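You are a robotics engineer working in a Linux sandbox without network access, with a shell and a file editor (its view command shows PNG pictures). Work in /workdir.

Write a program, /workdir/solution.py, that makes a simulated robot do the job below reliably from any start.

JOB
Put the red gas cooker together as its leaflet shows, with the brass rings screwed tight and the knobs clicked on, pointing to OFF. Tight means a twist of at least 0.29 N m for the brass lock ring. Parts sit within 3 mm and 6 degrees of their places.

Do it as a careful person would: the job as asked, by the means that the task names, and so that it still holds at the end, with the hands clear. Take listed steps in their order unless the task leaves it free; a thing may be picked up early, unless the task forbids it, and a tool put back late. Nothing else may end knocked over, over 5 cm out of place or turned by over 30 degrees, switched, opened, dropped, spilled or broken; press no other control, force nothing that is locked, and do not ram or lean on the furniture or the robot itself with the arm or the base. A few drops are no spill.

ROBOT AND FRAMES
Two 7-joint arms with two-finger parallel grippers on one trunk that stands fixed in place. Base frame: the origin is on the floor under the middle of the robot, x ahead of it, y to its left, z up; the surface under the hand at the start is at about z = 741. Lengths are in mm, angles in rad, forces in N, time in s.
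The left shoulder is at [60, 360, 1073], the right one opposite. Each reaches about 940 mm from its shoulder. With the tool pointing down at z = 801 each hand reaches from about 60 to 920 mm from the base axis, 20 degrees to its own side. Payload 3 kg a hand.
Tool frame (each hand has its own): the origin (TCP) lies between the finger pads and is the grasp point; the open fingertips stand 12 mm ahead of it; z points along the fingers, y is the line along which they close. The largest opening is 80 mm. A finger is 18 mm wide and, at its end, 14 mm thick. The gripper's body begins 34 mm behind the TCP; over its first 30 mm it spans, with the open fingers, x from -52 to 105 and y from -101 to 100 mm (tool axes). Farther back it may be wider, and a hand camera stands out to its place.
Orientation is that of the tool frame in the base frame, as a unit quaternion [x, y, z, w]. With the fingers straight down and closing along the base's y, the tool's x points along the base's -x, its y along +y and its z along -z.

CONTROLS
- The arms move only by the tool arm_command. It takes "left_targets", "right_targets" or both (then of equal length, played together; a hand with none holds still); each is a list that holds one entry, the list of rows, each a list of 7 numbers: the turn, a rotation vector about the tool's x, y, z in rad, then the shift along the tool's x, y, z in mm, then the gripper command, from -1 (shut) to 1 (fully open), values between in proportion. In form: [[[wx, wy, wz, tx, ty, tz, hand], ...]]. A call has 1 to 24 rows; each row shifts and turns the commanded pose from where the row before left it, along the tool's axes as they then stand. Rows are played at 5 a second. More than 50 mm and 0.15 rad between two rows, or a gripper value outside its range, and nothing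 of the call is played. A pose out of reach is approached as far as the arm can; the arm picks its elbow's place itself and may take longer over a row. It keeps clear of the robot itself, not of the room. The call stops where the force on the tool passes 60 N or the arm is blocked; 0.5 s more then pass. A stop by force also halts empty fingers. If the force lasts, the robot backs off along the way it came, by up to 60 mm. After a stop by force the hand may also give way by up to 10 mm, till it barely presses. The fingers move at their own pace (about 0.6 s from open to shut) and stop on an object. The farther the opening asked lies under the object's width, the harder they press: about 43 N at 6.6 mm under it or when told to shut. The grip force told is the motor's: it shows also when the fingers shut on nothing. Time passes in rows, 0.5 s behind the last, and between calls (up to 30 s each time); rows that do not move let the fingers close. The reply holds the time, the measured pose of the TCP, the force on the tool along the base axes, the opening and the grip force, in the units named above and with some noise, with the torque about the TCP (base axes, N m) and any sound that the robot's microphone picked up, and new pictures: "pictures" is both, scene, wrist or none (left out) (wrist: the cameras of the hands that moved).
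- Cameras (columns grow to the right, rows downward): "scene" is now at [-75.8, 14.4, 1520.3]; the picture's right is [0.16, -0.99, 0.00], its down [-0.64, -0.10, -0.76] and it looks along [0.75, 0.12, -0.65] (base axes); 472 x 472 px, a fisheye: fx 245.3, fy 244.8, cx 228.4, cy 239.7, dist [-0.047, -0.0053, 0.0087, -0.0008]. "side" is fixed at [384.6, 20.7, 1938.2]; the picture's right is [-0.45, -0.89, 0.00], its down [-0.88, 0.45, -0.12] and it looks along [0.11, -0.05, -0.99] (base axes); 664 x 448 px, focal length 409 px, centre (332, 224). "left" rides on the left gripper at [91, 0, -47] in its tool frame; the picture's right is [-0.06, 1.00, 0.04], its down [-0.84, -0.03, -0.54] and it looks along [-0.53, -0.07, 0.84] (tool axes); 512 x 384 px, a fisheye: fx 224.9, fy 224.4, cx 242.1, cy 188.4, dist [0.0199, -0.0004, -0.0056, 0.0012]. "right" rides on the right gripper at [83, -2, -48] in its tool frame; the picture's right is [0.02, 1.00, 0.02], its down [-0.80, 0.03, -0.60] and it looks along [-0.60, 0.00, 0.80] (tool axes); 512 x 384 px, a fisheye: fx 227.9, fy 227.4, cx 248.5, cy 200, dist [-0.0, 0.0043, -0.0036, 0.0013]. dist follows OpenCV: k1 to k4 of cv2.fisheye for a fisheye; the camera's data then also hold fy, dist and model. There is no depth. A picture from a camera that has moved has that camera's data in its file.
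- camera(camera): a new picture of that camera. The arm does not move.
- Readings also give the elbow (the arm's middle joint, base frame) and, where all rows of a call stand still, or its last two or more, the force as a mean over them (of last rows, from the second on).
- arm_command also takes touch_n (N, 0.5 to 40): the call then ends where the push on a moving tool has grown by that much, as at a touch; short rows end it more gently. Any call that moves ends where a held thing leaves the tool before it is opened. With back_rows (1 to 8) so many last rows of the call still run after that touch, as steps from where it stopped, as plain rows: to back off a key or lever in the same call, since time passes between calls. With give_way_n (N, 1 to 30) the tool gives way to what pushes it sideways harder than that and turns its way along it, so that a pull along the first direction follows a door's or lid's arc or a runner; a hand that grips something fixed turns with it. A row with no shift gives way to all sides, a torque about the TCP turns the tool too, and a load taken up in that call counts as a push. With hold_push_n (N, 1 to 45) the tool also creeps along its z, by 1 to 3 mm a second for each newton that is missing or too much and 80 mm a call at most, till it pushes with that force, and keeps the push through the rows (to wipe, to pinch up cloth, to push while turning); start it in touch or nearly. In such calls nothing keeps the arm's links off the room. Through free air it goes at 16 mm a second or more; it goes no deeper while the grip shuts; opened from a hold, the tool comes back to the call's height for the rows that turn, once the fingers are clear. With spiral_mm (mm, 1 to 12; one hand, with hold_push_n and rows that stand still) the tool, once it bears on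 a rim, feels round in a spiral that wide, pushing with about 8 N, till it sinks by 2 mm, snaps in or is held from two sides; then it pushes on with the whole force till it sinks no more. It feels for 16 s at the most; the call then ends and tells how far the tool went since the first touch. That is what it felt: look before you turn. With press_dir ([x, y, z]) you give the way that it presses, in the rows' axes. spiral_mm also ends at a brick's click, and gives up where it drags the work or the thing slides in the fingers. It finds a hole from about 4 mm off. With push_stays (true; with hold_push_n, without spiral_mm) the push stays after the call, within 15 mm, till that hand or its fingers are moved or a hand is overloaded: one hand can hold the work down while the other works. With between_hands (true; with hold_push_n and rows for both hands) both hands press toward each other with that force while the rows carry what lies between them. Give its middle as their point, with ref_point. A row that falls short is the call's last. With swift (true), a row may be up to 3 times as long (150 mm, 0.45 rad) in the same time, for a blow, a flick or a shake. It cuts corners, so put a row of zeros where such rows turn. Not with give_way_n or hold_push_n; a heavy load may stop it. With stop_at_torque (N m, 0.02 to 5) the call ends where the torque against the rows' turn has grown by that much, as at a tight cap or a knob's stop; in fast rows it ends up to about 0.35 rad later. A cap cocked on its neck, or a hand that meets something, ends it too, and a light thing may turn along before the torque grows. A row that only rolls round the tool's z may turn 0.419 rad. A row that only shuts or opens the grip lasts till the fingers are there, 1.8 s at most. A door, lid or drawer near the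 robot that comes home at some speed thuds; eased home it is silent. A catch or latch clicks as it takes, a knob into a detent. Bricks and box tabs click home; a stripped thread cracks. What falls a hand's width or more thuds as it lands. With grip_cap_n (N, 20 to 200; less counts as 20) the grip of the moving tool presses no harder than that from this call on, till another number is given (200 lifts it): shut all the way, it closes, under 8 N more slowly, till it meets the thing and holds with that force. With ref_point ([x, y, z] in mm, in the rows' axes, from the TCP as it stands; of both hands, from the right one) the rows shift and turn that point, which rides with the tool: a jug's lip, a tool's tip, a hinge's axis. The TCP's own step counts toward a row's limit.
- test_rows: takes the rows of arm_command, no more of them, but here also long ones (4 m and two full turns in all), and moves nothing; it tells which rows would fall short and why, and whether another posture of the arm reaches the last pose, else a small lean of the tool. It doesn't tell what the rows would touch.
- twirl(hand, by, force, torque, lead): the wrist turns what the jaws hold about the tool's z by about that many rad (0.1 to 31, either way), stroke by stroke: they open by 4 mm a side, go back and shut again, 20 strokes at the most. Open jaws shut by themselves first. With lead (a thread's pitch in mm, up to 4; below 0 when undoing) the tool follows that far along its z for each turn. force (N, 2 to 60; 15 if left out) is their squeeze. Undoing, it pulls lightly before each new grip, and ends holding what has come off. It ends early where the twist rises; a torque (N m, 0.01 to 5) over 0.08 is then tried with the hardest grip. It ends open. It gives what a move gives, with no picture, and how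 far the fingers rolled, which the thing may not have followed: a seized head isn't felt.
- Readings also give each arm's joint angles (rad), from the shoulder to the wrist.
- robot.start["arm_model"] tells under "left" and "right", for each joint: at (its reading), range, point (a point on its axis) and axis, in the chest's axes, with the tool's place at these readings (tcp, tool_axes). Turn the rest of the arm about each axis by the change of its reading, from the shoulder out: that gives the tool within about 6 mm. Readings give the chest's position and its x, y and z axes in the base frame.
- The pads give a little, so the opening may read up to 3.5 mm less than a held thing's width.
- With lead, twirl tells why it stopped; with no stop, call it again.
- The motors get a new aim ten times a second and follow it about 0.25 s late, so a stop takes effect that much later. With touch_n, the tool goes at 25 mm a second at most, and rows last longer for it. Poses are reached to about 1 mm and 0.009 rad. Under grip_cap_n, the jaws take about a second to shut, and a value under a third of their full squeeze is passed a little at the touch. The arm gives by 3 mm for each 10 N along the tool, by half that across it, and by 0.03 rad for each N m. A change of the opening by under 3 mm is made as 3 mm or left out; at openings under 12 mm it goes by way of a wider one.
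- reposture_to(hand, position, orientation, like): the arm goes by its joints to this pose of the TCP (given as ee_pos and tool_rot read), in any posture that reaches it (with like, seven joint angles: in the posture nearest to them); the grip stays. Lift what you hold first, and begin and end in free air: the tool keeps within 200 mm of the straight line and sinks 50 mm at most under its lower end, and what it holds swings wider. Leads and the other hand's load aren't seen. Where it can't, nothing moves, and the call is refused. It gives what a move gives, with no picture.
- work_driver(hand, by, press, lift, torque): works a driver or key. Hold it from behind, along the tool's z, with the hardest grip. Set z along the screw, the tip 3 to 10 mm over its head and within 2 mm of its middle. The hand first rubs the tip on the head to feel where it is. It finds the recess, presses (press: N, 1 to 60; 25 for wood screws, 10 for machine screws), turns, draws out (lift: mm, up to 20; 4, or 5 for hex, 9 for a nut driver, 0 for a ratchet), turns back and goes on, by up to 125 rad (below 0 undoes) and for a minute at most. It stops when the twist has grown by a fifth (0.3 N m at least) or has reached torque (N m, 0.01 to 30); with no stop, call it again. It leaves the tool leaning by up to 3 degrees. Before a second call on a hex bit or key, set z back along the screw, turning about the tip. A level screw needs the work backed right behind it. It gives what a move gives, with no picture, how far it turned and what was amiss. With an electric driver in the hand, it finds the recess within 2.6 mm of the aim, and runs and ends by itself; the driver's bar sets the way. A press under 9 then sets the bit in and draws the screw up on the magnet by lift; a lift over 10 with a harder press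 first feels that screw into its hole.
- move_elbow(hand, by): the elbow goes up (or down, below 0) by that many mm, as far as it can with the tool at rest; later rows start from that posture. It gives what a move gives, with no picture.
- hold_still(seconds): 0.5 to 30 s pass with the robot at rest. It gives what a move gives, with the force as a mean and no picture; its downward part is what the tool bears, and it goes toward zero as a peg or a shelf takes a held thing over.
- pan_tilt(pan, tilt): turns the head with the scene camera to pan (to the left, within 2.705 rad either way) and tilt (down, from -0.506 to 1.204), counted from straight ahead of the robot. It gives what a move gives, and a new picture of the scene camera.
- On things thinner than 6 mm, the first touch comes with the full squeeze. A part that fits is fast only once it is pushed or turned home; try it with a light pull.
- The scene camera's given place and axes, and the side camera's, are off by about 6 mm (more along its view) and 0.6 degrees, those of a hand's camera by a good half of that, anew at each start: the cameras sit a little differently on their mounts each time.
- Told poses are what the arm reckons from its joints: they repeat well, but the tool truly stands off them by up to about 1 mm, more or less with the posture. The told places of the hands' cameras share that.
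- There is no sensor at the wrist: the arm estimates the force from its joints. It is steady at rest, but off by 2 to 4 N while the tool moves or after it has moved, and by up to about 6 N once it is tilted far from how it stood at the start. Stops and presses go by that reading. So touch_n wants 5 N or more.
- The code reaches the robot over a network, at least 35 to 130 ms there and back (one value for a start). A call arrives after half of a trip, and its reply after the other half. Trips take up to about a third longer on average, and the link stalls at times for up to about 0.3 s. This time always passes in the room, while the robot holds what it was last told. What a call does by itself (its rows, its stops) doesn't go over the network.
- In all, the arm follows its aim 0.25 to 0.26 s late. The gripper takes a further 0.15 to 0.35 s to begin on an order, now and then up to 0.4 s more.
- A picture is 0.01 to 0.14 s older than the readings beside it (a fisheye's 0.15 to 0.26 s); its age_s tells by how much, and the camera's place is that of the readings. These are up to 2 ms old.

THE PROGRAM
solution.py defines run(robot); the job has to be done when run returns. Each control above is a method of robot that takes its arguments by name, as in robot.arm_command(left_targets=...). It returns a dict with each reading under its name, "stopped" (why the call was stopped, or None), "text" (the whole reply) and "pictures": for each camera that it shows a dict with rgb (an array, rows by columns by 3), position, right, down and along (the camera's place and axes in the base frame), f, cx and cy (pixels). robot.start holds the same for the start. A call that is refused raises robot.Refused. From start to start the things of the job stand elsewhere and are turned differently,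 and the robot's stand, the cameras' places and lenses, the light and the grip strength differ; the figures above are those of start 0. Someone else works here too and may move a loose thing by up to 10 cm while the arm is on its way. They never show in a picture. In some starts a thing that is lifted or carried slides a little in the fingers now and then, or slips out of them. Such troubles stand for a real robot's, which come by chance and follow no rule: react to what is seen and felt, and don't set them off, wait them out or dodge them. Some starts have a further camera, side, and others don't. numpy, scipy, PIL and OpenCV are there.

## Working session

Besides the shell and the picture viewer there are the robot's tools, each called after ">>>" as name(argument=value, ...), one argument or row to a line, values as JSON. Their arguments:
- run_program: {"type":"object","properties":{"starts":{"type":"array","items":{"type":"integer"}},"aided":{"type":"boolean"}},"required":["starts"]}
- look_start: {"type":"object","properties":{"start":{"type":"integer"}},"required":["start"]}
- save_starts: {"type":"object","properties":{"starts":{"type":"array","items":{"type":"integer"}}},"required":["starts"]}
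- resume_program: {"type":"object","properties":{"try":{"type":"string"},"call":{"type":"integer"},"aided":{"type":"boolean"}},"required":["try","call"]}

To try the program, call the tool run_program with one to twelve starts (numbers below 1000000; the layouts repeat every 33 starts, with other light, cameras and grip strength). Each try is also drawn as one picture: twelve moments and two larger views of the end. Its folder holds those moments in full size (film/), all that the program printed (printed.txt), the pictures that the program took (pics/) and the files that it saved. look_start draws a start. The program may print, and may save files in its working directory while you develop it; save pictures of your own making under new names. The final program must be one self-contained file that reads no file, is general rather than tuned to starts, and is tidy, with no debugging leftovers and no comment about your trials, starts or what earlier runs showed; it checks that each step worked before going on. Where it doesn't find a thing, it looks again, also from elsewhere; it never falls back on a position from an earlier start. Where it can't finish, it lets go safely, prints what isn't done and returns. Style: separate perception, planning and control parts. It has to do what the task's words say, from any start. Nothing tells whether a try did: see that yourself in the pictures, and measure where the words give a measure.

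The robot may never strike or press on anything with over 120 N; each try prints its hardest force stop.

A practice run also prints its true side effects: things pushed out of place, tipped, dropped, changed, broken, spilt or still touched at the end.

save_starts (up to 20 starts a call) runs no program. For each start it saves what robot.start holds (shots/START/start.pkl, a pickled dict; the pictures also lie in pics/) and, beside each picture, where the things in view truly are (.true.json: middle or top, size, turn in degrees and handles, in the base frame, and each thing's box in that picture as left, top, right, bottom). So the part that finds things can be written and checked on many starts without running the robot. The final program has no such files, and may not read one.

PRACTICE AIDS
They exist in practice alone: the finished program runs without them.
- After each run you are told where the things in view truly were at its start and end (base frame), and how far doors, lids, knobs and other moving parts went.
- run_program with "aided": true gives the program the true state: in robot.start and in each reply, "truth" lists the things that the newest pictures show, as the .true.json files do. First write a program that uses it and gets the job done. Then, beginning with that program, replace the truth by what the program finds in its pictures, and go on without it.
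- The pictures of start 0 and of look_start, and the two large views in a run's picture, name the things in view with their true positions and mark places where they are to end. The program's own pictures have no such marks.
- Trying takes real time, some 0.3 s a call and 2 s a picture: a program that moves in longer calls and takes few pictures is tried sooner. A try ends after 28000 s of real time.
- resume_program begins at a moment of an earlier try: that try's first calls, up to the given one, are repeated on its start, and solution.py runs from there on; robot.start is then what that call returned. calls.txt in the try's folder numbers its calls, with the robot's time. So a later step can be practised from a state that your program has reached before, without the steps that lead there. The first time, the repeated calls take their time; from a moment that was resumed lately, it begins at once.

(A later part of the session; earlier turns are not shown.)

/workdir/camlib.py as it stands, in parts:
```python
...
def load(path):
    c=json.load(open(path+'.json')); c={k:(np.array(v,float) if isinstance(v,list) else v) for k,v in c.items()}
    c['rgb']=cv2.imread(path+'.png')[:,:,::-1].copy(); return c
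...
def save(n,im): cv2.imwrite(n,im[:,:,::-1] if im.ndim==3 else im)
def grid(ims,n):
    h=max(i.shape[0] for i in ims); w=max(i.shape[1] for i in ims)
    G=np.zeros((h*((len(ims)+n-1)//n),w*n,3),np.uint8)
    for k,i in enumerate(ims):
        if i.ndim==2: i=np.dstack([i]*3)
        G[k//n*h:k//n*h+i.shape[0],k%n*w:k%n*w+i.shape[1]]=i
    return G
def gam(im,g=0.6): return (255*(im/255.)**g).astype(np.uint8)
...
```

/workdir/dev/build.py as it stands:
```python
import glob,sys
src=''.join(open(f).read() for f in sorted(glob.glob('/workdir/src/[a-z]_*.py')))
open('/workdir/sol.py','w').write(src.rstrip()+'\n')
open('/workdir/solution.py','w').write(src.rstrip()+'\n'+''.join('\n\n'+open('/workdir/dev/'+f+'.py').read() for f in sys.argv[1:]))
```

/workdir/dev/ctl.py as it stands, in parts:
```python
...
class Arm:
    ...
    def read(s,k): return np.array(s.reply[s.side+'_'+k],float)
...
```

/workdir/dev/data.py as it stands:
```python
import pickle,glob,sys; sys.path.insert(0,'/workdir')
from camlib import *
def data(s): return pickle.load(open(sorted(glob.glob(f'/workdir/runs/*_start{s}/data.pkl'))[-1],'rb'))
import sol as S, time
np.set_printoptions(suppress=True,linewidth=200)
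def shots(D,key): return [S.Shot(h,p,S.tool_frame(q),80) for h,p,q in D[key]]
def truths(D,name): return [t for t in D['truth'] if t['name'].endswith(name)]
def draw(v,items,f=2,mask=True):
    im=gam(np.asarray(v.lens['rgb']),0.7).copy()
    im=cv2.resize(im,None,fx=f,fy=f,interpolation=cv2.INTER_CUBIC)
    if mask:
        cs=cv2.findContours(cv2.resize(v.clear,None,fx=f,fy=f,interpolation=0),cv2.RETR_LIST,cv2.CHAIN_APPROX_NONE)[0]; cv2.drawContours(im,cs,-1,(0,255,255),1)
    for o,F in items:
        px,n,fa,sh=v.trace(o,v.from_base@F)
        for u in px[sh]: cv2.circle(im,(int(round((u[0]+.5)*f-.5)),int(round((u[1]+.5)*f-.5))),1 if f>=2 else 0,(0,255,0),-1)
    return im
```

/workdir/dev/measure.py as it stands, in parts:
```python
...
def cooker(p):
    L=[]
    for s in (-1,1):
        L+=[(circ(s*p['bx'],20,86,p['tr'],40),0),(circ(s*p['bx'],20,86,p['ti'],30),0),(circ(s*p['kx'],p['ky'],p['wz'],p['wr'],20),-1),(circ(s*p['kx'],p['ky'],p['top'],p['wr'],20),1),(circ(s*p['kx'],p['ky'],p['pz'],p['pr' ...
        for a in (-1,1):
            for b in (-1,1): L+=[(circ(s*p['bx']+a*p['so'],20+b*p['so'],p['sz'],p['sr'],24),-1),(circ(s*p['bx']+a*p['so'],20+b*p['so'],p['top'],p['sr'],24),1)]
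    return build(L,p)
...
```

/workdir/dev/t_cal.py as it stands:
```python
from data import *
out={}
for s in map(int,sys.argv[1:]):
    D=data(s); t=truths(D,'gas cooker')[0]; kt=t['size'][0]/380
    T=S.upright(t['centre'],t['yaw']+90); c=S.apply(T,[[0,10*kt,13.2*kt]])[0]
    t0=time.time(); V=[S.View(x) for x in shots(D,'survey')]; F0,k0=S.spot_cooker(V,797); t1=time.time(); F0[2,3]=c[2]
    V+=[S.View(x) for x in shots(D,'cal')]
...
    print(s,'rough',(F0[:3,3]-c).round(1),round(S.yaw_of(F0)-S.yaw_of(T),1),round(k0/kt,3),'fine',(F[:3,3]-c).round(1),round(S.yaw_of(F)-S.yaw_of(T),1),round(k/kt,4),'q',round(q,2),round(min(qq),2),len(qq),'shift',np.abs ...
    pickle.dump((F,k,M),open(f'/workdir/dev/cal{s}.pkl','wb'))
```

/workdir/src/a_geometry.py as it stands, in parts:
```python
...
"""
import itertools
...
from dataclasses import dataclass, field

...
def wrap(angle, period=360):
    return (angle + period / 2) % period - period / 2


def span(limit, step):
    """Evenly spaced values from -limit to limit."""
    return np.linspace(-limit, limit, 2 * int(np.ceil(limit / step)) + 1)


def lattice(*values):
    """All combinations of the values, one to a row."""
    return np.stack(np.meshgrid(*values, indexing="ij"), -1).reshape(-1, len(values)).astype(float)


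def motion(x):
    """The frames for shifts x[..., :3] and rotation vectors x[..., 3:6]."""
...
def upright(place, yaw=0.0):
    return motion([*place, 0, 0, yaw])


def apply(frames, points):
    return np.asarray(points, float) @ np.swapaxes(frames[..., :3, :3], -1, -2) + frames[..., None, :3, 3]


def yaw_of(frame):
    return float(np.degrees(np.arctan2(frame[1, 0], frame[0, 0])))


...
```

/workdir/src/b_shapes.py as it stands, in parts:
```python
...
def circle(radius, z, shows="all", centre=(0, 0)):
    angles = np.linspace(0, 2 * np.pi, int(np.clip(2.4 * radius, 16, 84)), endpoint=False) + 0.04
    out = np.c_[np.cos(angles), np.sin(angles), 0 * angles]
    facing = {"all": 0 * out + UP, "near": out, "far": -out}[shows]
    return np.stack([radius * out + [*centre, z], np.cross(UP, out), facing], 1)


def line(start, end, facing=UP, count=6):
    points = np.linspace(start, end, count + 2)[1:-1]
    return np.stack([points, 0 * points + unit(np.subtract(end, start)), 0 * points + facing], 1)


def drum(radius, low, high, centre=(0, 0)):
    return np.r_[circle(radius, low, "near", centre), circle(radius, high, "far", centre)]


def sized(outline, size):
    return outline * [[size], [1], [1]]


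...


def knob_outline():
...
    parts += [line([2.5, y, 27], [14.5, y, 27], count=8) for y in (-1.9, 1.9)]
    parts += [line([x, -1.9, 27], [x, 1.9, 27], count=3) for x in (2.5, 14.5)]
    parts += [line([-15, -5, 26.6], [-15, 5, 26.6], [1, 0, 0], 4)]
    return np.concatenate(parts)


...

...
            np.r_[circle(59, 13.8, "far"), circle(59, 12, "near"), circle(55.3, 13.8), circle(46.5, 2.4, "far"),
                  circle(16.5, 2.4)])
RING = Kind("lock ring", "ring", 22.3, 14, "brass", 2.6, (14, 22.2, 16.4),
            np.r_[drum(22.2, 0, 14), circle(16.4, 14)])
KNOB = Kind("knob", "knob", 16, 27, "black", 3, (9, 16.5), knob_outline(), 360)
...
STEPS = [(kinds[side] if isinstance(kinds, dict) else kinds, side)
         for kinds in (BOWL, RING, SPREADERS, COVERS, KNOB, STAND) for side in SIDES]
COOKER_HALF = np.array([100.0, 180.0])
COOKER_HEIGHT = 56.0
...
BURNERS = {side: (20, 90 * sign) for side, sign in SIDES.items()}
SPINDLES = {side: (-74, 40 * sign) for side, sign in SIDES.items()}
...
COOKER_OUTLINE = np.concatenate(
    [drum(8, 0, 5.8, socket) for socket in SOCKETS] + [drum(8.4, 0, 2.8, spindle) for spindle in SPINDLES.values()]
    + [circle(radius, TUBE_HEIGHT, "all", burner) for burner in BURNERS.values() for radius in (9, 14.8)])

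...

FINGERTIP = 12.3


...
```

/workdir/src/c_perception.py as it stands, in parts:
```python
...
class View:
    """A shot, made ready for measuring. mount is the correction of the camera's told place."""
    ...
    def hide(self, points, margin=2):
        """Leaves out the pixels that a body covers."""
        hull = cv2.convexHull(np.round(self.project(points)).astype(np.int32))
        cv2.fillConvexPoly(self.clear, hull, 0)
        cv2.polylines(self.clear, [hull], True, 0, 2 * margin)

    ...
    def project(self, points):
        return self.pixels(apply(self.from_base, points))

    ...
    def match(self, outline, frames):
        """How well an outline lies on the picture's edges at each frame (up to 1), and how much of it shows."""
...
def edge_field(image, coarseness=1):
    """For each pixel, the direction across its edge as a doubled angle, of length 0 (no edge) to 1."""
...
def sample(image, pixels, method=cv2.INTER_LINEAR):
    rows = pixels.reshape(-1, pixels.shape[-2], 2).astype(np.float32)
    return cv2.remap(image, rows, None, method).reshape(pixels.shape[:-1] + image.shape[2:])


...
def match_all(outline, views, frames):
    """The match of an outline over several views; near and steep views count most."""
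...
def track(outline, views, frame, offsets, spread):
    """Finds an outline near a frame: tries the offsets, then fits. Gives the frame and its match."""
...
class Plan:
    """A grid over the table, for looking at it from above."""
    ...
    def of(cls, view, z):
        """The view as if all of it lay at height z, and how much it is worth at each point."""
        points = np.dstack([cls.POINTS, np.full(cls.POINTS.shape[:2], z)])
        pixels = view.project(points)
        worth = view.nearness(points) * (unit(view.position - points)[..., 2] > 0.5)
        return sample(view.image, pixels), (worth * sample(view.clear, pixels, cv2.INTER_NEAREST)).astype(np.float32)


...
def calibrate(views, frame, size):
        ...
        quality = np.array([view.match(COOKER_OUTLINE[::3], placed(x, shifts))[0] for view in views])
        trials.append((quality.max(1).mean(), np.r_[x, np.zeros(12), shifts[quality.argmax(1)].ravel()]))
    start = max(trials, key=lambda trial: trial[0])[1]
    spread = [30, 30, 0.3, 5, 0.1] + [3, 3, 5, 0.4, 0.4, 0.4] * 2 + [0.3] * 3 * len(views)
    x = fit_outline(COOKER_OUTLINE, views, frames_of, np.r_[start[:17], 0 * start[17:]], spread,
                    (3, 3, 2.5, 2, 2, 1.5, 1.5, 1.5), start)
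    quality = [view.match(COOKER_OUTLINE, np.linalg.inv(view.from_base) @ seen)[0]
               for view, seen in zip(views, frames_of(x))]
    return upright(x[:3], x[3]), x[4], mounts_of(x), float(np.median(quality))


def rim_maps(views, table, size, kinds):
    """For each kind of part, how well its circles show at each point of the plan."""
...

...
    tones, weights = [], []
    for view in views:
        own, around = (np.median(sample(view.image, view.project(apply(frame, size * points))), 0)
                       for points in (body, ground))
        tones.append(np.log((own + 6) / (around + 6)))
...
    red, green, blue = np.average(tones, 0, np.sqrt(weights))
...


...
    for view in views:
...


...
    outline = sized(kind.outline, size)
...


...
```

View /workdir/v/a.png

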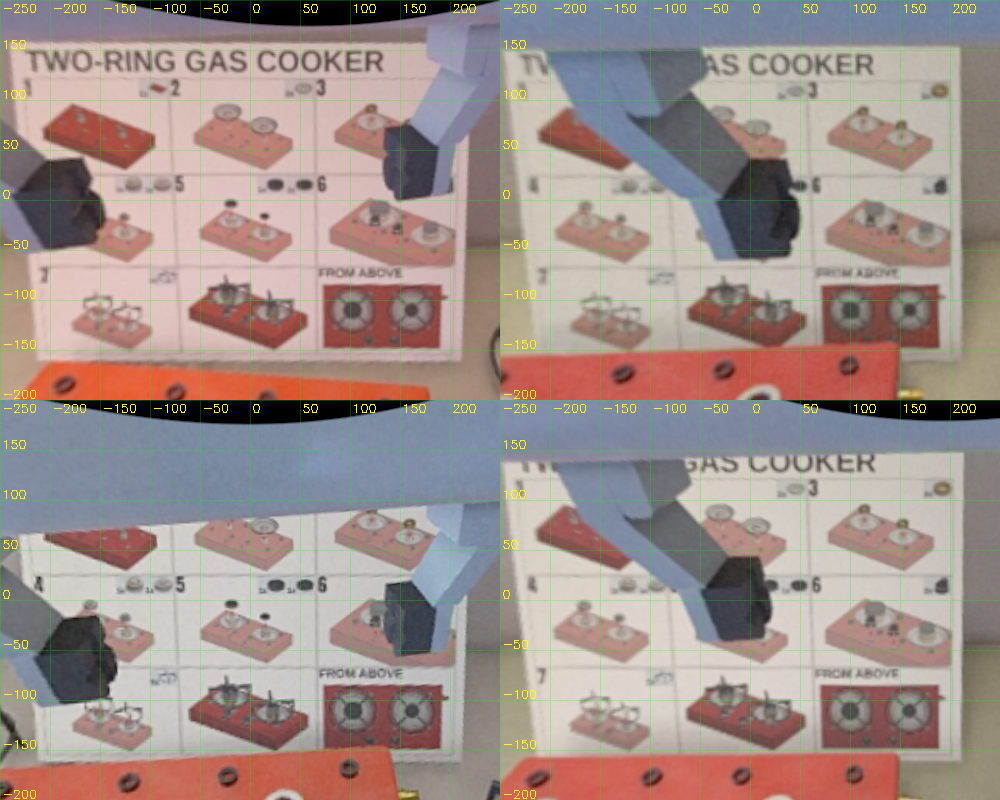

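```bash
cd /workdir && python - <<'E'
p='src/b_shapes.py'; s=open(p).read()
s=s.replace('''FINGERTIP = 12.3
''','''# The leaflet leans back behind the cooker; its frame stands at the middle of its lower edge.
LEAFLET_CORNER = np.array([140.0, 210.0, 263.0])
LEAFLET_OUTLINE = np.concatenate(
    [line(LEAFLET_CORNER * a, LEAFLET_CORNER * b, [-2, 0, 1], count) for a, b, count in
     (([0, 1, 0], [1, 1, 1], 14), ([0, -1, 0], [1, -1, 1], 14), ([0, -1, 0], [0, 1, 0], 8))])

FINGERTIP = 12.3
''')
open(p,'w').write(s)
p='src/a_geometry.py'; s=open(p).read()
s=s.replace("import itertools\n","import itertools\nfrom collections import Counter\n"); open(p,'w').write(s)
p='src/c_perception.py'; s=open(p).read()
s=s.replace("float(np.median(quality)),x,quality","float(np.median(quality))")
s=s[:s.index('def colour_of')]+'''def has_colour(views, kind, size, frame):
    """Whether what lies at this frame has the kind's colour, judged against what is round it."""
    body = np.concatenate([circle(share * kind.radius, kind.rims[0])[:, 0] for share in (0.8, 0.9)])
    ground = np.concatenate([circle(kind.radius + gap, 0)[:, 0] for gap in (12, 20)])
    tones, weights = [], []
    for view in views:
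        own, around = (np.median(sample(view.image, view.project(apply(frame, size * points))), 0)
                       for points in (body, ground))
        tones.append(np.log((own + 6) / (around + 6)))
        weights.append(view.worth(sized(kind.outline, size), frame) + 1e-12)
    red, green, blue = np.average(tones, 0, np.sqrt(weights))
    seen = "brass" if (red + green) / 2 - blue > 0.26 else "black" if green < -0.48 else "steel"
    return kind.colour in (seen, "any")


def pointer_yaw(views, size, frame):
    """The turn, from this frame, at which a knob's white pointer stands out most."""
    yaws = np.arange(0.0, 360, 3)
    lanes = apply(frame @ motion(yaws[:, None] * [0, 0, 0, 0, 0, 1]), size * lattice([0, -4, 4], [5, 8, 11, 13], [27]))
    contrast = 0
    for view in views:
        light = np.sqrt(sample(view.image, view.project(lanes)).min(-1)).reshape(-1, 3, 4)
        weight = view.worth(sized(KNOB.outline, size), frame)
        contrast = contrast + weight * (light[:, 0] - light[:, 1:].max(1)).mean(1)
    return yaws[np.argmax(contrast)]


def locate(views, kind, size, frame, reach):
    """Finds an upright part within reach of a frame, turned any way. Gives its frame and its match."""
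    outline = sized(kind.outline, size)
    shifts = span(reach, 1.5 if kind.radius < 40 else 2)
    spread = [10, 10, 0.3, 0.01, 0.01, 100 if kind.period else 0.01]
    if kind is KNOB:
        frame, _ = track(sized(KNOB_SKIRT, size), views, frame, lattice(shifts, shifts, *[[0]] * 4), spread[:5] + [0.01])
        frame = frame @ upright([0, 0, 0], pointer_yaw(views, size, frame))
        return track(outline, views, frame, np.zeros((1, 6)), spread)
    yaws = span(kind.period / 2, 3) if kind.period else [0]
    return track(outline, views, frame, lattice(shifts, shifts, [0], [0], [0], yaws), spread)


def find_leaflet(views, cooker, table):
    """The frame and size of the leaflet; if it does not show clearly, a larger one in its stead."""
    behind = cooker @ upright([125, 0, table - cooker[2, 3]])
    views = sorted(views, key=lambda view: -view.worth(LEAFLET_OUTLINE, behind))[:4]
    offsets = lattice(span(30, 5), span(80, 4), [0], [0], [0], span(7.5, 2.5))
    trials = [(*track(sized(LEAFLET_OUTLINE, size), views, behind, offsets, [50, 50, 0.1, 0.01, 0.01, 10]), size)
              for size in 1 + span(0.075, 0.025)]
    frame, quality, size = max(trials, key=lambda trial: trial[1])
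    return (frame, size) if quality > 0.45 else (behind @ upright([-20, 0, 0]), 1.25)


@dataclass(eq=False)
class Part:
    kind: Kind
    frame: np.ndarray
    state: str = "loose"                          # loose, held or fitted
    side: str = ""                                # the burner that it is fitted to


class Scene:
    """What is known of the things on the table, and the ways to bring that up to date."""
    GOOD_MATCH = 0.5

    def __init__(self, cooker, size, mounts):
        self.cooker, self.size, self.mounts = cooker, size, mounts
        self.table = cooker[2, 3] - size * COOKER_HEIGHT
        self.parts = []
        self.leaflet = None
        self.clutter = np.zeros(Plan.POINTS.shape[:2], bool)

    def view(self, shot):
        return View(shot, self.mounts[shot.side])

    def outline(self, kind):
        return sized(kind.outline, self.size)

    def missing(self):
        return Counter(kind for kind, _ in STEPS) - Counter(part.kind for part in self.parts)

    def seat(self, kind, side):
        """The frame that a part is to end in."""
        place = (SPINDLES if kind is KNOB else BURNERS)[side]
        seat = self.cooker @ upright(self.size * np.r_[place, kind.seat], 45 if kind is STAND else 0)
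        for part in self.parts:
            if kind.family == "cover" and part.kind.family == "spreader" and part.side == side:
                seat[:2, 3] += 0.7 * (part.frame[:2, 3] - seat[:2, 3])
        return seat

    def on_cooker(self, points, margin=0.0):
        local = (points[..., :2] - self.cooker[:2, 3]) @ self.cooker[:2, :2]
        return (np.abs(local) < self.size * COOKER_HALF + margin).all(-1)

    def taken(self, points, margin):
        """Whether points lie on the cooker or a known part, or within a margin of one."""
        taken = self.on_cooker(points, margin)
        for part in self.parts:
            taken |= np.linalg.norm(points[..., :2] - part.frame[:2, 3], axis=-1) < self.size * part.kind.radius + margin
        return taken

    def take_stock(self, views):
        """Forgets the loose parts that have gone from their places, then looks for all that are missing."""
        for part in [part for part in self.parts if part.state == "loose"]:
            outline = self.outline(part.kind)
            good = [view for view in views if view.worth(outline, part.frame) > 0.03]
            if good and match_all(outline, good, part.frame) < 0.3:
                self.parts.remove(part)
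        found = []
        for kind, strength in rim_maps(views, self.table, self.size, self.missing()).items():
            peaks = (strength == cv2.dilate(strength, np.ones((9, 9)))) & (strength > 0.25)
            peaks &= ~self.taken(Plan.POINTS, 0.7 * self.size * kind.radius)
            frames = (upright([*point, self.table]) for point in Plan.POINTS[peaks][np.argsort(-strength[peaks])][:60])
            for frame in itertools.islice((f for f in frames if has_colour(views, kind, self.size, f)), 7):
                found.append((kind, *locate(views, kind, self.size, frame, 3)))
        for kind, frame, quality in sorted(found, key=lambda entry: -entry[2]):
            if (quality > self.GOOD_MATCH + 0.08 and self.missing()[kind]
                    and not self.taken(frame[:3, 3], 0.7 * self.size * kind.radius)):
                self.parts.append(Part(kind, frame))

    def map_surroundings(self, views):
        """Notes the leaflet, and where the table is not bare: other things, and the table's edges."""
        self.leaflet = find_leaflet(views, self.cooker, self.table)
        edges, total = 0, 1e-4
        for view in views:
            image, worth = Plan.of(view, self.table + 6)
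            edges, total = edges + worth * np.linalg.norm(edge_field(image, 2), axis=2), total + worth
        busy = ((edges > 0.45 * total) & ~self.taken(Plan.POINTS, 16)).astype(np.uint8)
        busy = cv2.morphologyEx(busy, cv2.MORPH_OPEN, np.ones((2, 2)))
        self.clutter = cv2.dilate(cv2.morphologyEx(busy, cv2.MORPH_CLOSE, np.ones((9, 9))), np.ones((3, 3))) > 0

    def hide_part(self, view, kind, frame):
        if kind is not STAND:
            points = np.concatenate([circle(kind.radius, z)[:, 0] for z in (0, kind.height)])
            view.hide(apply(frame, self.size * points))

    def update_cooker(self, shot, held=None, wide=False):
        """Measures anew where the cooker stands; held is the kind and frame of a part that blocks the view."""
        view = self.view(shot)
        fitted = [part for part in self.parts if part.state == "fitted"]
        for kind, frame in [(part.kind, part.frame) for part in fitted if not wide] + ([held] if held else []):
            if kind not in (BOWL, RING) or held and frame is held[1]:
                self.hide_part(view, kind, frame)
        outline = sized(COOKER_OUTLINE, self.size)
        searches = [(5, 1.5), (15, 4.5)] + [(110, 24)] * wide
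        for shift, yaw in searches:
            shifts = span(shift, 2 + shift / 55)
            offsets = lattice(shifts, shifts, [0], [0], [0], span(yaw, 1 + yaw / 24))
            frame, quality = track(outline, [view], self.cooker, offsets, [100, 100, 0.3, 0.01, 0.01, 30])
            if quality > self.GOOD_MATCH:
                for part in fitted:
                    part.frame = frame @ np.linalg.inv(self.cooker) @ part.frame
                self.cooker = frame
                return True
        return False

    def update_part(self, shot, part):
        """Measures a loose part from close by. False if it is no longer there."""
        views = [self.view(shot)]
        frame, quality = locate(views, part.kind, self.size, part.frame, 7)
        if quality > self.GOOD_MATCH - 0.05:
            part.frame = frame
        return quality > self.GOOD_MATCH - 0.05

    def held_frame(self, shot, kind, expected):
        """Where a part sits in the hand, as a frame in the tool's axes; None if it does not show."""
        outline, view = self.outline(kind), self.view(shot)
        in_tool = outline @ expected[:3, :3].T + [expected[:3, 3], [0, 0, 0], [0, 0, 0]]
        loose = 3 if kind is BOWL else 0.3
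        best = None
        for slide, swing in ((1, 2), (8, 16)):
            offsets = lattice(span(slide, 1), [0], span(slide, 1), span(2, 1) if kind is BOWL else [0], span(swing, 2), [0])
            spread = [slide, loose, slide, loose, swing, loose]
            frame, quality = track(in_tool, [view], shot.tool, offsets, spread)
            if quality > (best[1] + 0.1 if best else 0.4):
                best = np.linalg.inv(shot.tool) @ frame @ expected, quality
            if quality > 0.7:
                break
        return best[0] if best else None

    def frame_at_seat(self, shot, kind, side):
        """The frame of a part that lies on or near its seat; None if none shows there."""
        outline, view, seat = self.outline(kind), self.view(shot), self.seat(kind, side)
        best = None
        for shift, tilt in ((2, 0), (10, 16)):
            shifts, tilts = span(shift, 1 + shift / 10), span(tilt, 8)
            offsets = lattice(shifts, shifts, np.arange(0, tilt + 1, 5), tilts, tilts, [0])
            spread = [5, 5, 0.5 + tilt / 3, 0.5 + tilt / 3, 0.5 + tilt / 3, 10 if kind.period else 0.01]
            frame, quality = track(outline, [view], seat, offsets, spread)
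            if quality > (best[1] + 0.15 if best else 0.4):
                best = frame, quality
            if quality > 0.6:
                break
        return best[0] if best else None


'''
open(p,'w').write(s)
p='src/b_shapes.py'; s=open(p).read()
s=s.replace('''def knob_outline():
    skirt = drum(16, 0, 14.6)
    parts = [skirt[(skirt[:, 0, 2] == 0) | (np.abs(skirt[:, 0, 1]) > 6)]]''','''KNOB_SKIRT = drum(16, 0, 14.6)


def knob_outline():
    parts = [KNOB_SKIRT[(KNOB_SKIRT[:, 0, 2] == 0) | (np.abs(KNOB_SKIRT[:, 0, 1]) > 6)]]''').replace('"wire"','"any"').replace('59, 14, "steel"','59, 14, "any"')
open(p,'w').write(s)
E
cat > dev/t_find.py <<'E'
from data import *
ims=[]
for s in map(int,sys.argv[1:]):
    D=data(s); F,k,M=pickle.load(open(f'/workdir/dev/cal{s}.pkl','rb')); t0=time.time()
    sc=S.Scene(F,k,M); V=[sc.view(x) for x in shots(D,'survey')]; sc.take_stock(V); t1=time.time(); sc.map_surroundings(V); E=[]
    for p in sc.parts:
        fr=p.frame; kind=p.kind
        t=min(truths(D,kind.name),key=lambda t:np.linalg.norm(t['centre'][:2]-fr[:2,3])); e=np.linalg.norm(t['centre'][:2]-fr[:2,3])
        ey=S.wrap(S.yaw_of(fr)-t['yaw']-(90 if kind is S.KNOB else 45),kind.period) if kind.period else 0
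        E.append((e,abs(ey),-S.match_all(sc.outline(kind),V,fr)))
    t=truths(D,'gas cooker leaflet')[0]; ks=t['size'][0]/420; T=S.upright(t['centre'],t['yaw']+90)@S.upright([-96*ks,0,0]); L,kl=sc.leaflet
    print(s,len(sc.parts),[k.name for k in sc.missing()],np.max(E,0).round(2),'leaflet',(L[:2,3]-T[:2,3]).round(),round(S.yaw_of(L)-S.yaw_of(T),1),round(kl/ks,2),round(t1-t0,1),round(time.time()-t1,1))
    P=[S.Plan.of(v,sc.table+6) for v in V]; im=gam(sum(i*w[...,None]**3 for i,w in P)/(1e-12+sum(w[...,None]**3 for i,w in P))); im[sc.clutter,1]=255
    for p in sc.parts: cv2.circle(im,tuple(((p.frame[1::-1,3]-[-760,200])/2.5).round().astype(int)),int(p.kind.radius*k/2.5+3),(0,0,255),1)
    ims.append(im[::-1,::-1])
save('/workdir/v/a.png',grid(ims[:6],3))
E
sed -i 's/F,k,M,q,x,qq=S.calibrate(V,F0,k0)/F,k,M,q=S.calibrate(V,F0,k0); qq=[0]; x=np.zeros(20)/' dev/t_cal.py
python dev/build.py; python dev/t_find.py $(seq 33 44)
```

```text
33 10 ['knob'] [ 0.91  0.6  -0.75] leaflet [ 4. -1.] -0.1 1.0 6.9 1.3
34 10 ['knob'] [ 1.16  0.26 -0.69] leaflet [2. 0.] 0.2 1.0 5.4 1.1
35 10 ['knob'] [ 0.98  0.41 -0.72] leaflet [ 3. -2.] 0.1 1.02 7.2 1.5
36 10 ['knob'] [ 1.13  0.1  -0.68] leaflet [ 4. -2.] 0.7 1.01 6.2 1.5
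37 10 ['knob'] [ 1.29  0.34 -0.77] leaflet [3. 1.] -0.2 1.01 7.1 1.6
38 10 ['knob'] [ 1.41  0.58 -0.76] leaflet [ 0. -1.] 0.0 1.0 4.7 1.0
39 10 ['knob'] [ 1.89  0.21 -0.72] leaflet [2. 1.] -0.2 1.0 4.4 1.0
40 10 ['knob'] [ 1.37  0.36 -0.73] leaflet [11. -0.] -0.1 1.01 4.5 1.0
41 10 ['knob'] [ 1.07  0.09 -0.74] leaflet [ 7. -1.] 1.6 1.0 4.5 1.0
42 10 ['knob'] [ 1.33  0.42 -0.76] leaflet [1. 1.] -0.2 1.0 4.1 1.0
43 10 ['knob'] [ 1.67  0.39 -0.71] leaflet [10.  1.] -1.6 0.99 4.3 1.0
44 10 ['knob'] [ 1.4   0.33 -0.72] leaflet [ 9. -1.] 1.5 1.01 4.2 1.0
```

View /workdir/v/a.png

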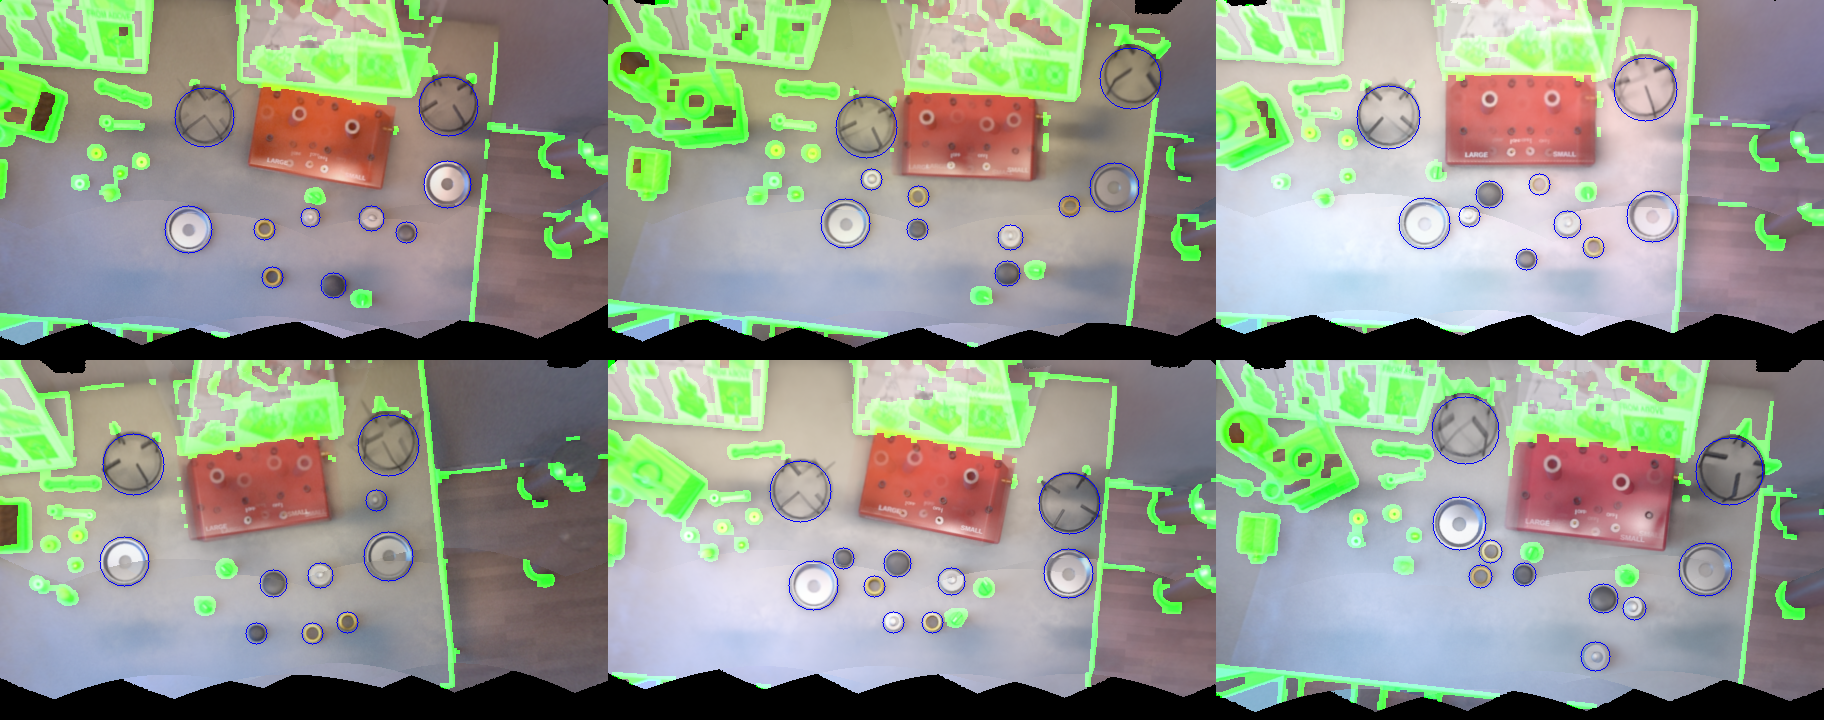

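```bash
cd /workdir && wc -l src/*.py dev/*.py && cat src/a_geometry.py src/b_shapes.py
```

```text
   98 src/a_geometry.py
  118 src/b_shapes.py
  450 src/c_perception.py
   39 dev/base.py
    4 dev/build.py
   43 dev/ctl.py
   16 dev/data.py
   64 dev/exp_bowl.py
   60 dev/measure.py
   10 dev/t_cal.py
   16 dev/t_find.py
  918 total
"""Puts the two-ring gas cooker together.

The file has five parts: geometry, the shapes of the kit and of the hand, perception, planning and control.
Lengths are in mm and angles in degrees. A frame is a 4 x 4 matrix. A pose of a tool is six numbers: the
place of its TCP, the azimuth of the side on which its camera stands, its lean and its roll.
"""
import itertools
from collections import Counter
from dataclasses import dataclass, field

import cv2
import numpy as np
from scipy.spatial.transform import Rotation

# ======================================================================================================
# Geometry
# ======================================================================================================

UP = np.array([0.0, 0.0, 1.0])
SIDES = {"left": 1, "right": -1}


def unit(v):
    return v / np.maximum(np.linalg.norm(v, axis=-1, keepdims=True), 1e-9)


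def wrap(angle, period=360):
    return (angle + period / 2) % period - period / 2


def span(limit, step):
    """Evenly spaced values from -limit to limit."""
    return np.linspace(-limit, limit, 2 * int(np.ceil(limit / step)) + 1)


def lattice(*values):
    """All combinations of the values, one to a row."""
    return np.stack(np.meshgrid(*values, indexing="ij"), -1).reshape(-1, len(values)).astype(float)


def motion(x):
    """The frames for shifts x[..., :3] and rotation vectors x[..., 3:6]."""
    x = np.asarray(x, float)
    frames = np.zeros(x.shape[:-1] + (4, 4))
    turns = Rotation.from_rotvec(x[..., 3:6].reshape(-1, 3), degrees=True)
    frames[..., :3, :3] = turns.as_matrix().reshape(x.shape[:-1] + (3, 3))
    frames[..., :3, 3] = x[..., :3]
    frames[..., 3, 3] = 1
    return frames


def upright(place, yaw=0.0):
    return motion([*place, 0, 0, yaw])


def apply(frames, points):
    return np.asarray(points, float) @ np.swapaxes(frames[..., :3, :3], -1, -2) + frames[..., None, :3, 3]


def yaw_of(frame):
    return float(np.degrees(np.arctan2(frame[1, 0], frame[0, 0])))


def tilt_of(frame):
    return float(np.degrees(np.arccos(np.clip(frame[2, 2], -1, 1))))


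def pose(place, azimuth, lean=0.0, roll=0.0):
    return np.array([*place, azimuth, lean, roll], float)


def shifted(tool, shift):
    return tool + np.r_[shift, 0, 0, 0]


def tool_frame(tools):
    tools = np.asarray(tools)
    angles = (tools[..., 3:] * [1, -1, 1] + [0, 0, 180]).reshape(-1, 3)
    turns = Rotation.from_euler("ZYX", angles, degrees=True).as_rotvec(degrees=True)
    return motion(np.concatenate([tools[..., :3], turns.reshape(tools.shape[:-1] + (3,))], -1))


def tool_pose(frame, near_azimuth):
    """The pose of a tool frame, with the azimuth wound to lie nearest to the given one."""
    yaw, pitch, roll = Rotation.from_matrix(frame[:3, :3] * [1, -1, -1]).as_euler("ZYX", degrees=True)
    return pose(frame[:3, 3], near_azimuth + wrap(yaw - near_azimuth), -pitch, roll)


def between(way, step, turn):
    """The poses of a way, filled in so that neighbours are at most step mm and turn degrees apart."""
    poses = [way[0]]
    for goal in way[1:]:
        change = goal - poses[-1]
        count = max(1, np.linalg.norm(change[:3]) / step, np.linalg.norm(change[3:]) / turn)
        poses += list(np.linspace(poses[-1], goal, int(np.ceil(count)) + 1)[1:])
    return np.array(poses)


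# ======================================================================================================
# Shapes of the kit (at its nominal size; the true size is measured) and of the hand
# ======================================================================================================
# An outline is an array of edge points, each with its place, the edge's direction and the direction from
# which the edge shows. A part's frame stands at the middle of its foot. The cooker's frame stands at the
# middle of its top, with x to its back, where the OFF marks are, and y to the large burner.


def circle(radius, z, shows="all", centre=(0, 0)):
    angles = np.linspace(0, 2 * np.pi, int(np.clip(2.4 * radius, 16, 84)), endpoint=False) + 0.04
    out = np.c_[np.cos(angles), np.sin(angles), 0 * angles]
    facing = {"all": 0 * out + UP, "near": out, "far": -out}[shows]
    return np.stack([radius * out + [*centre, z], np.cross(UP, out), facing], 1)


def line(start, end, facing=UP, count=6):
    points = np.linspace(start, end, count + 2)[1:-1]
    return np.stack([points, 0 * points + unit(np.subtract(end, start)), 0 * points + facing], 1)


def drum(radius, low, high, centre=(0, 0)):
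    return np.r_[circle(radius, low, "near", centre), circle(radius, high, "far", centre)]


def sized(outline, size):
    return outline * [[size], [1], [1]]


KNOB_SKIRT = drum(16, 0, 14.6)


def knob_outline():
    parts = [KNOB_SKIRT[(KNOB_SKIRT[:, 0, 2] == 0) | (np.abs(KNOB_SKIRT[:, 0, 1]) > 6)]]
    parts += [line([2.5, y, 27], [14.5, y, 27], count=8) for y in (-1.9, 1.9)]
    parts += [line([x, -1.9, 27], [x, 1.9, 27], count=3) for x in (2.5, 14.5)]
    parts += [line([-15, -5, 26.6], [-15, 5, 26.6], [1, 0, 0], 4)]
    return np.concatenate(parts)


def stand_outline():
    prong = [line([29, -2.5, z], [29, 2.5, z], [facing, 0, 0], 2) for z, facing in ((62.5, 1), (54.5, -1))]
    for side in (-1, 1):
        prong += [line([29, 3 * side, 62.5], [74, 3 * side, 62.5], [0, -side, 0], 12),
                  line([29, 3 * side, 54.5], [68, 3 * side, 54.5], [0, side, 0], 12)]
    prongs = [np.concatenate(prong) @ upright([0, 0, 0], 90 * i)[:3, :3] for i in range(4)]
    return np.concatenate(prongs + [circle(68.2, 22), circle(73.2, 22)])


@dataclass(frozen=True)
class Kind:
    name: str
    family: str
    radius: float
    height: float
    colour: str
    seat: float                                   # height of its foot over the cooker's top, once fitted
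    rims: tuple                                   # a height, and the radii of the circles that show best there
    outline: np.ndarray = field(compare=False)
    period: float = 0                             # the turn after which it looks the same; 0 if it is round


def spreader(size, radius):
    outline = np.r_[circle(radius, 18), circle(radius, 0, "near"), circle(12.4, 18, "near"), circle(12, 22, "far")]
    return Kind(size + " flame spreader", "spreader", radius, 23, "steel", 20.6, (18, radius, 12.4), outline)


def cover(size, radius):
    return Kind(size + " burner cover", "cover", radius, 12, "black", 37.8, (5, radius), drum(radius, 0, 9))


BOWL = Kind("drip bowl", "bowl", 59, 14, "any", 0, (13.8, 59, 55.3),
            np.r_[circle(59, 13.8, "far"), circle(59, 12, "near"), circle(55.3, 13.8), circle(46.5, 2.4, "far"),
                  circle(16.5, 2.4)])
RING = Kind("lock ring", "ring", 22.3, 14, "brass", 2.6, (14, 22.2, 16.4),
            np.r_[drum(22.2, 0, 14), circle(16.4, 14)])
KNOB = Kind("knob", "knob", 16, 27, "black", 3, (9, 16.5), knob_outline(), 360)
STAND = Kind("pot stand", "stand", 74.5, 63, "any", 0, (22, 68.2, 73.2), stand_outline(), 90)
SPREADERS = {"left": spreader("large", 28.7), "right": spreader("small", 21.4)}
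COVERS = {"left": cover("large", 28.9), "right": cover("small", 21.5)}

# The leaflet's steps, in order: each is a kind of part and the burner that it goes to.
STEPS = [(kinds[side] if isinstance(kinds, dict) else kinds, side)
         for kinds in (BOWL, RING, SPREADERS, COVERS, KNOB, STAND) for side in SIDES]

COOKER_HALF = np.array([100.0, 180.0])
COOKER_HEIGHT = 56.0
TUBE_HEIGHT = 29.8
SPINDLE_HEIGHT = 13.0
BURNERS = {side: (20, 90 * sign) for side, sign in SIDES.items()}
SPINDLES = {side: (-74, 40 * sign) for side, sign in SIDES.items()}
SOCKETS = [np.add(burner, corner) for burner in BURNERS.values() for corner in 50.2 * lattice([-1, 1], [-1, 1])]
COOKER_OUTLINE = np.concatenate(
    [drum(8, 0, 5.8, socket) for socket in SOCKETS] + [drum(8.4, 0, 2.8, spindle) for spindle in SPINDLES.values()]
    + [circle(radius, TUBE_HEIGHT, "all", burner) for burner in BURNERS.values() for radius in (9, 14.8)])

# The leaflet leans back behind the cooker; its frame stands at the middle of its lower edge.
LEAFLET_CORNER = np.array([140.0, 210.0, 263.0])
LEAFLET_OUTLINE = np.concatenate(
    [line(LEAFLET_CORNER * a, LEAFLET_CORNER * b, [-2, 0, 1], count) for a, b, count in
     (([0, 1, 0], [1, 1, 1], 14), ([0, -1, 0], [1, -1, 1], 14), ([0, -1, 0], [0, 1, 0], 8))])

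FINGERTIP = 12.3


def block(low, high, step):
    """Points that fill a box."""
    return lattice(*[np.linspace(a, b, int(abs(b - a) / step) + 2) for a, b in zip(low, high)])


def hand_blocks(opening):
    """The hand as boxes of points in the tool frame: the fingers, the body, its plug and the camera."""
    half = opening / 2
    fingers = [block((-9, s * half, -6), (9, s * (half + 14), FINGERTIP), 7) for s in (-1, 1)]
    fingers += [block((-11, s * (half + 7), -37), (11, s * (half + 27), -12), 9) for s in (-1, 1)]
    return fingers + [block((-27, -101, -60), (27, 101, -36), 12), block((-52, -16, -84), (-30, 16, -44), 12),
                      block((62, -24, -66), (105, 24, -33), 12)]
```

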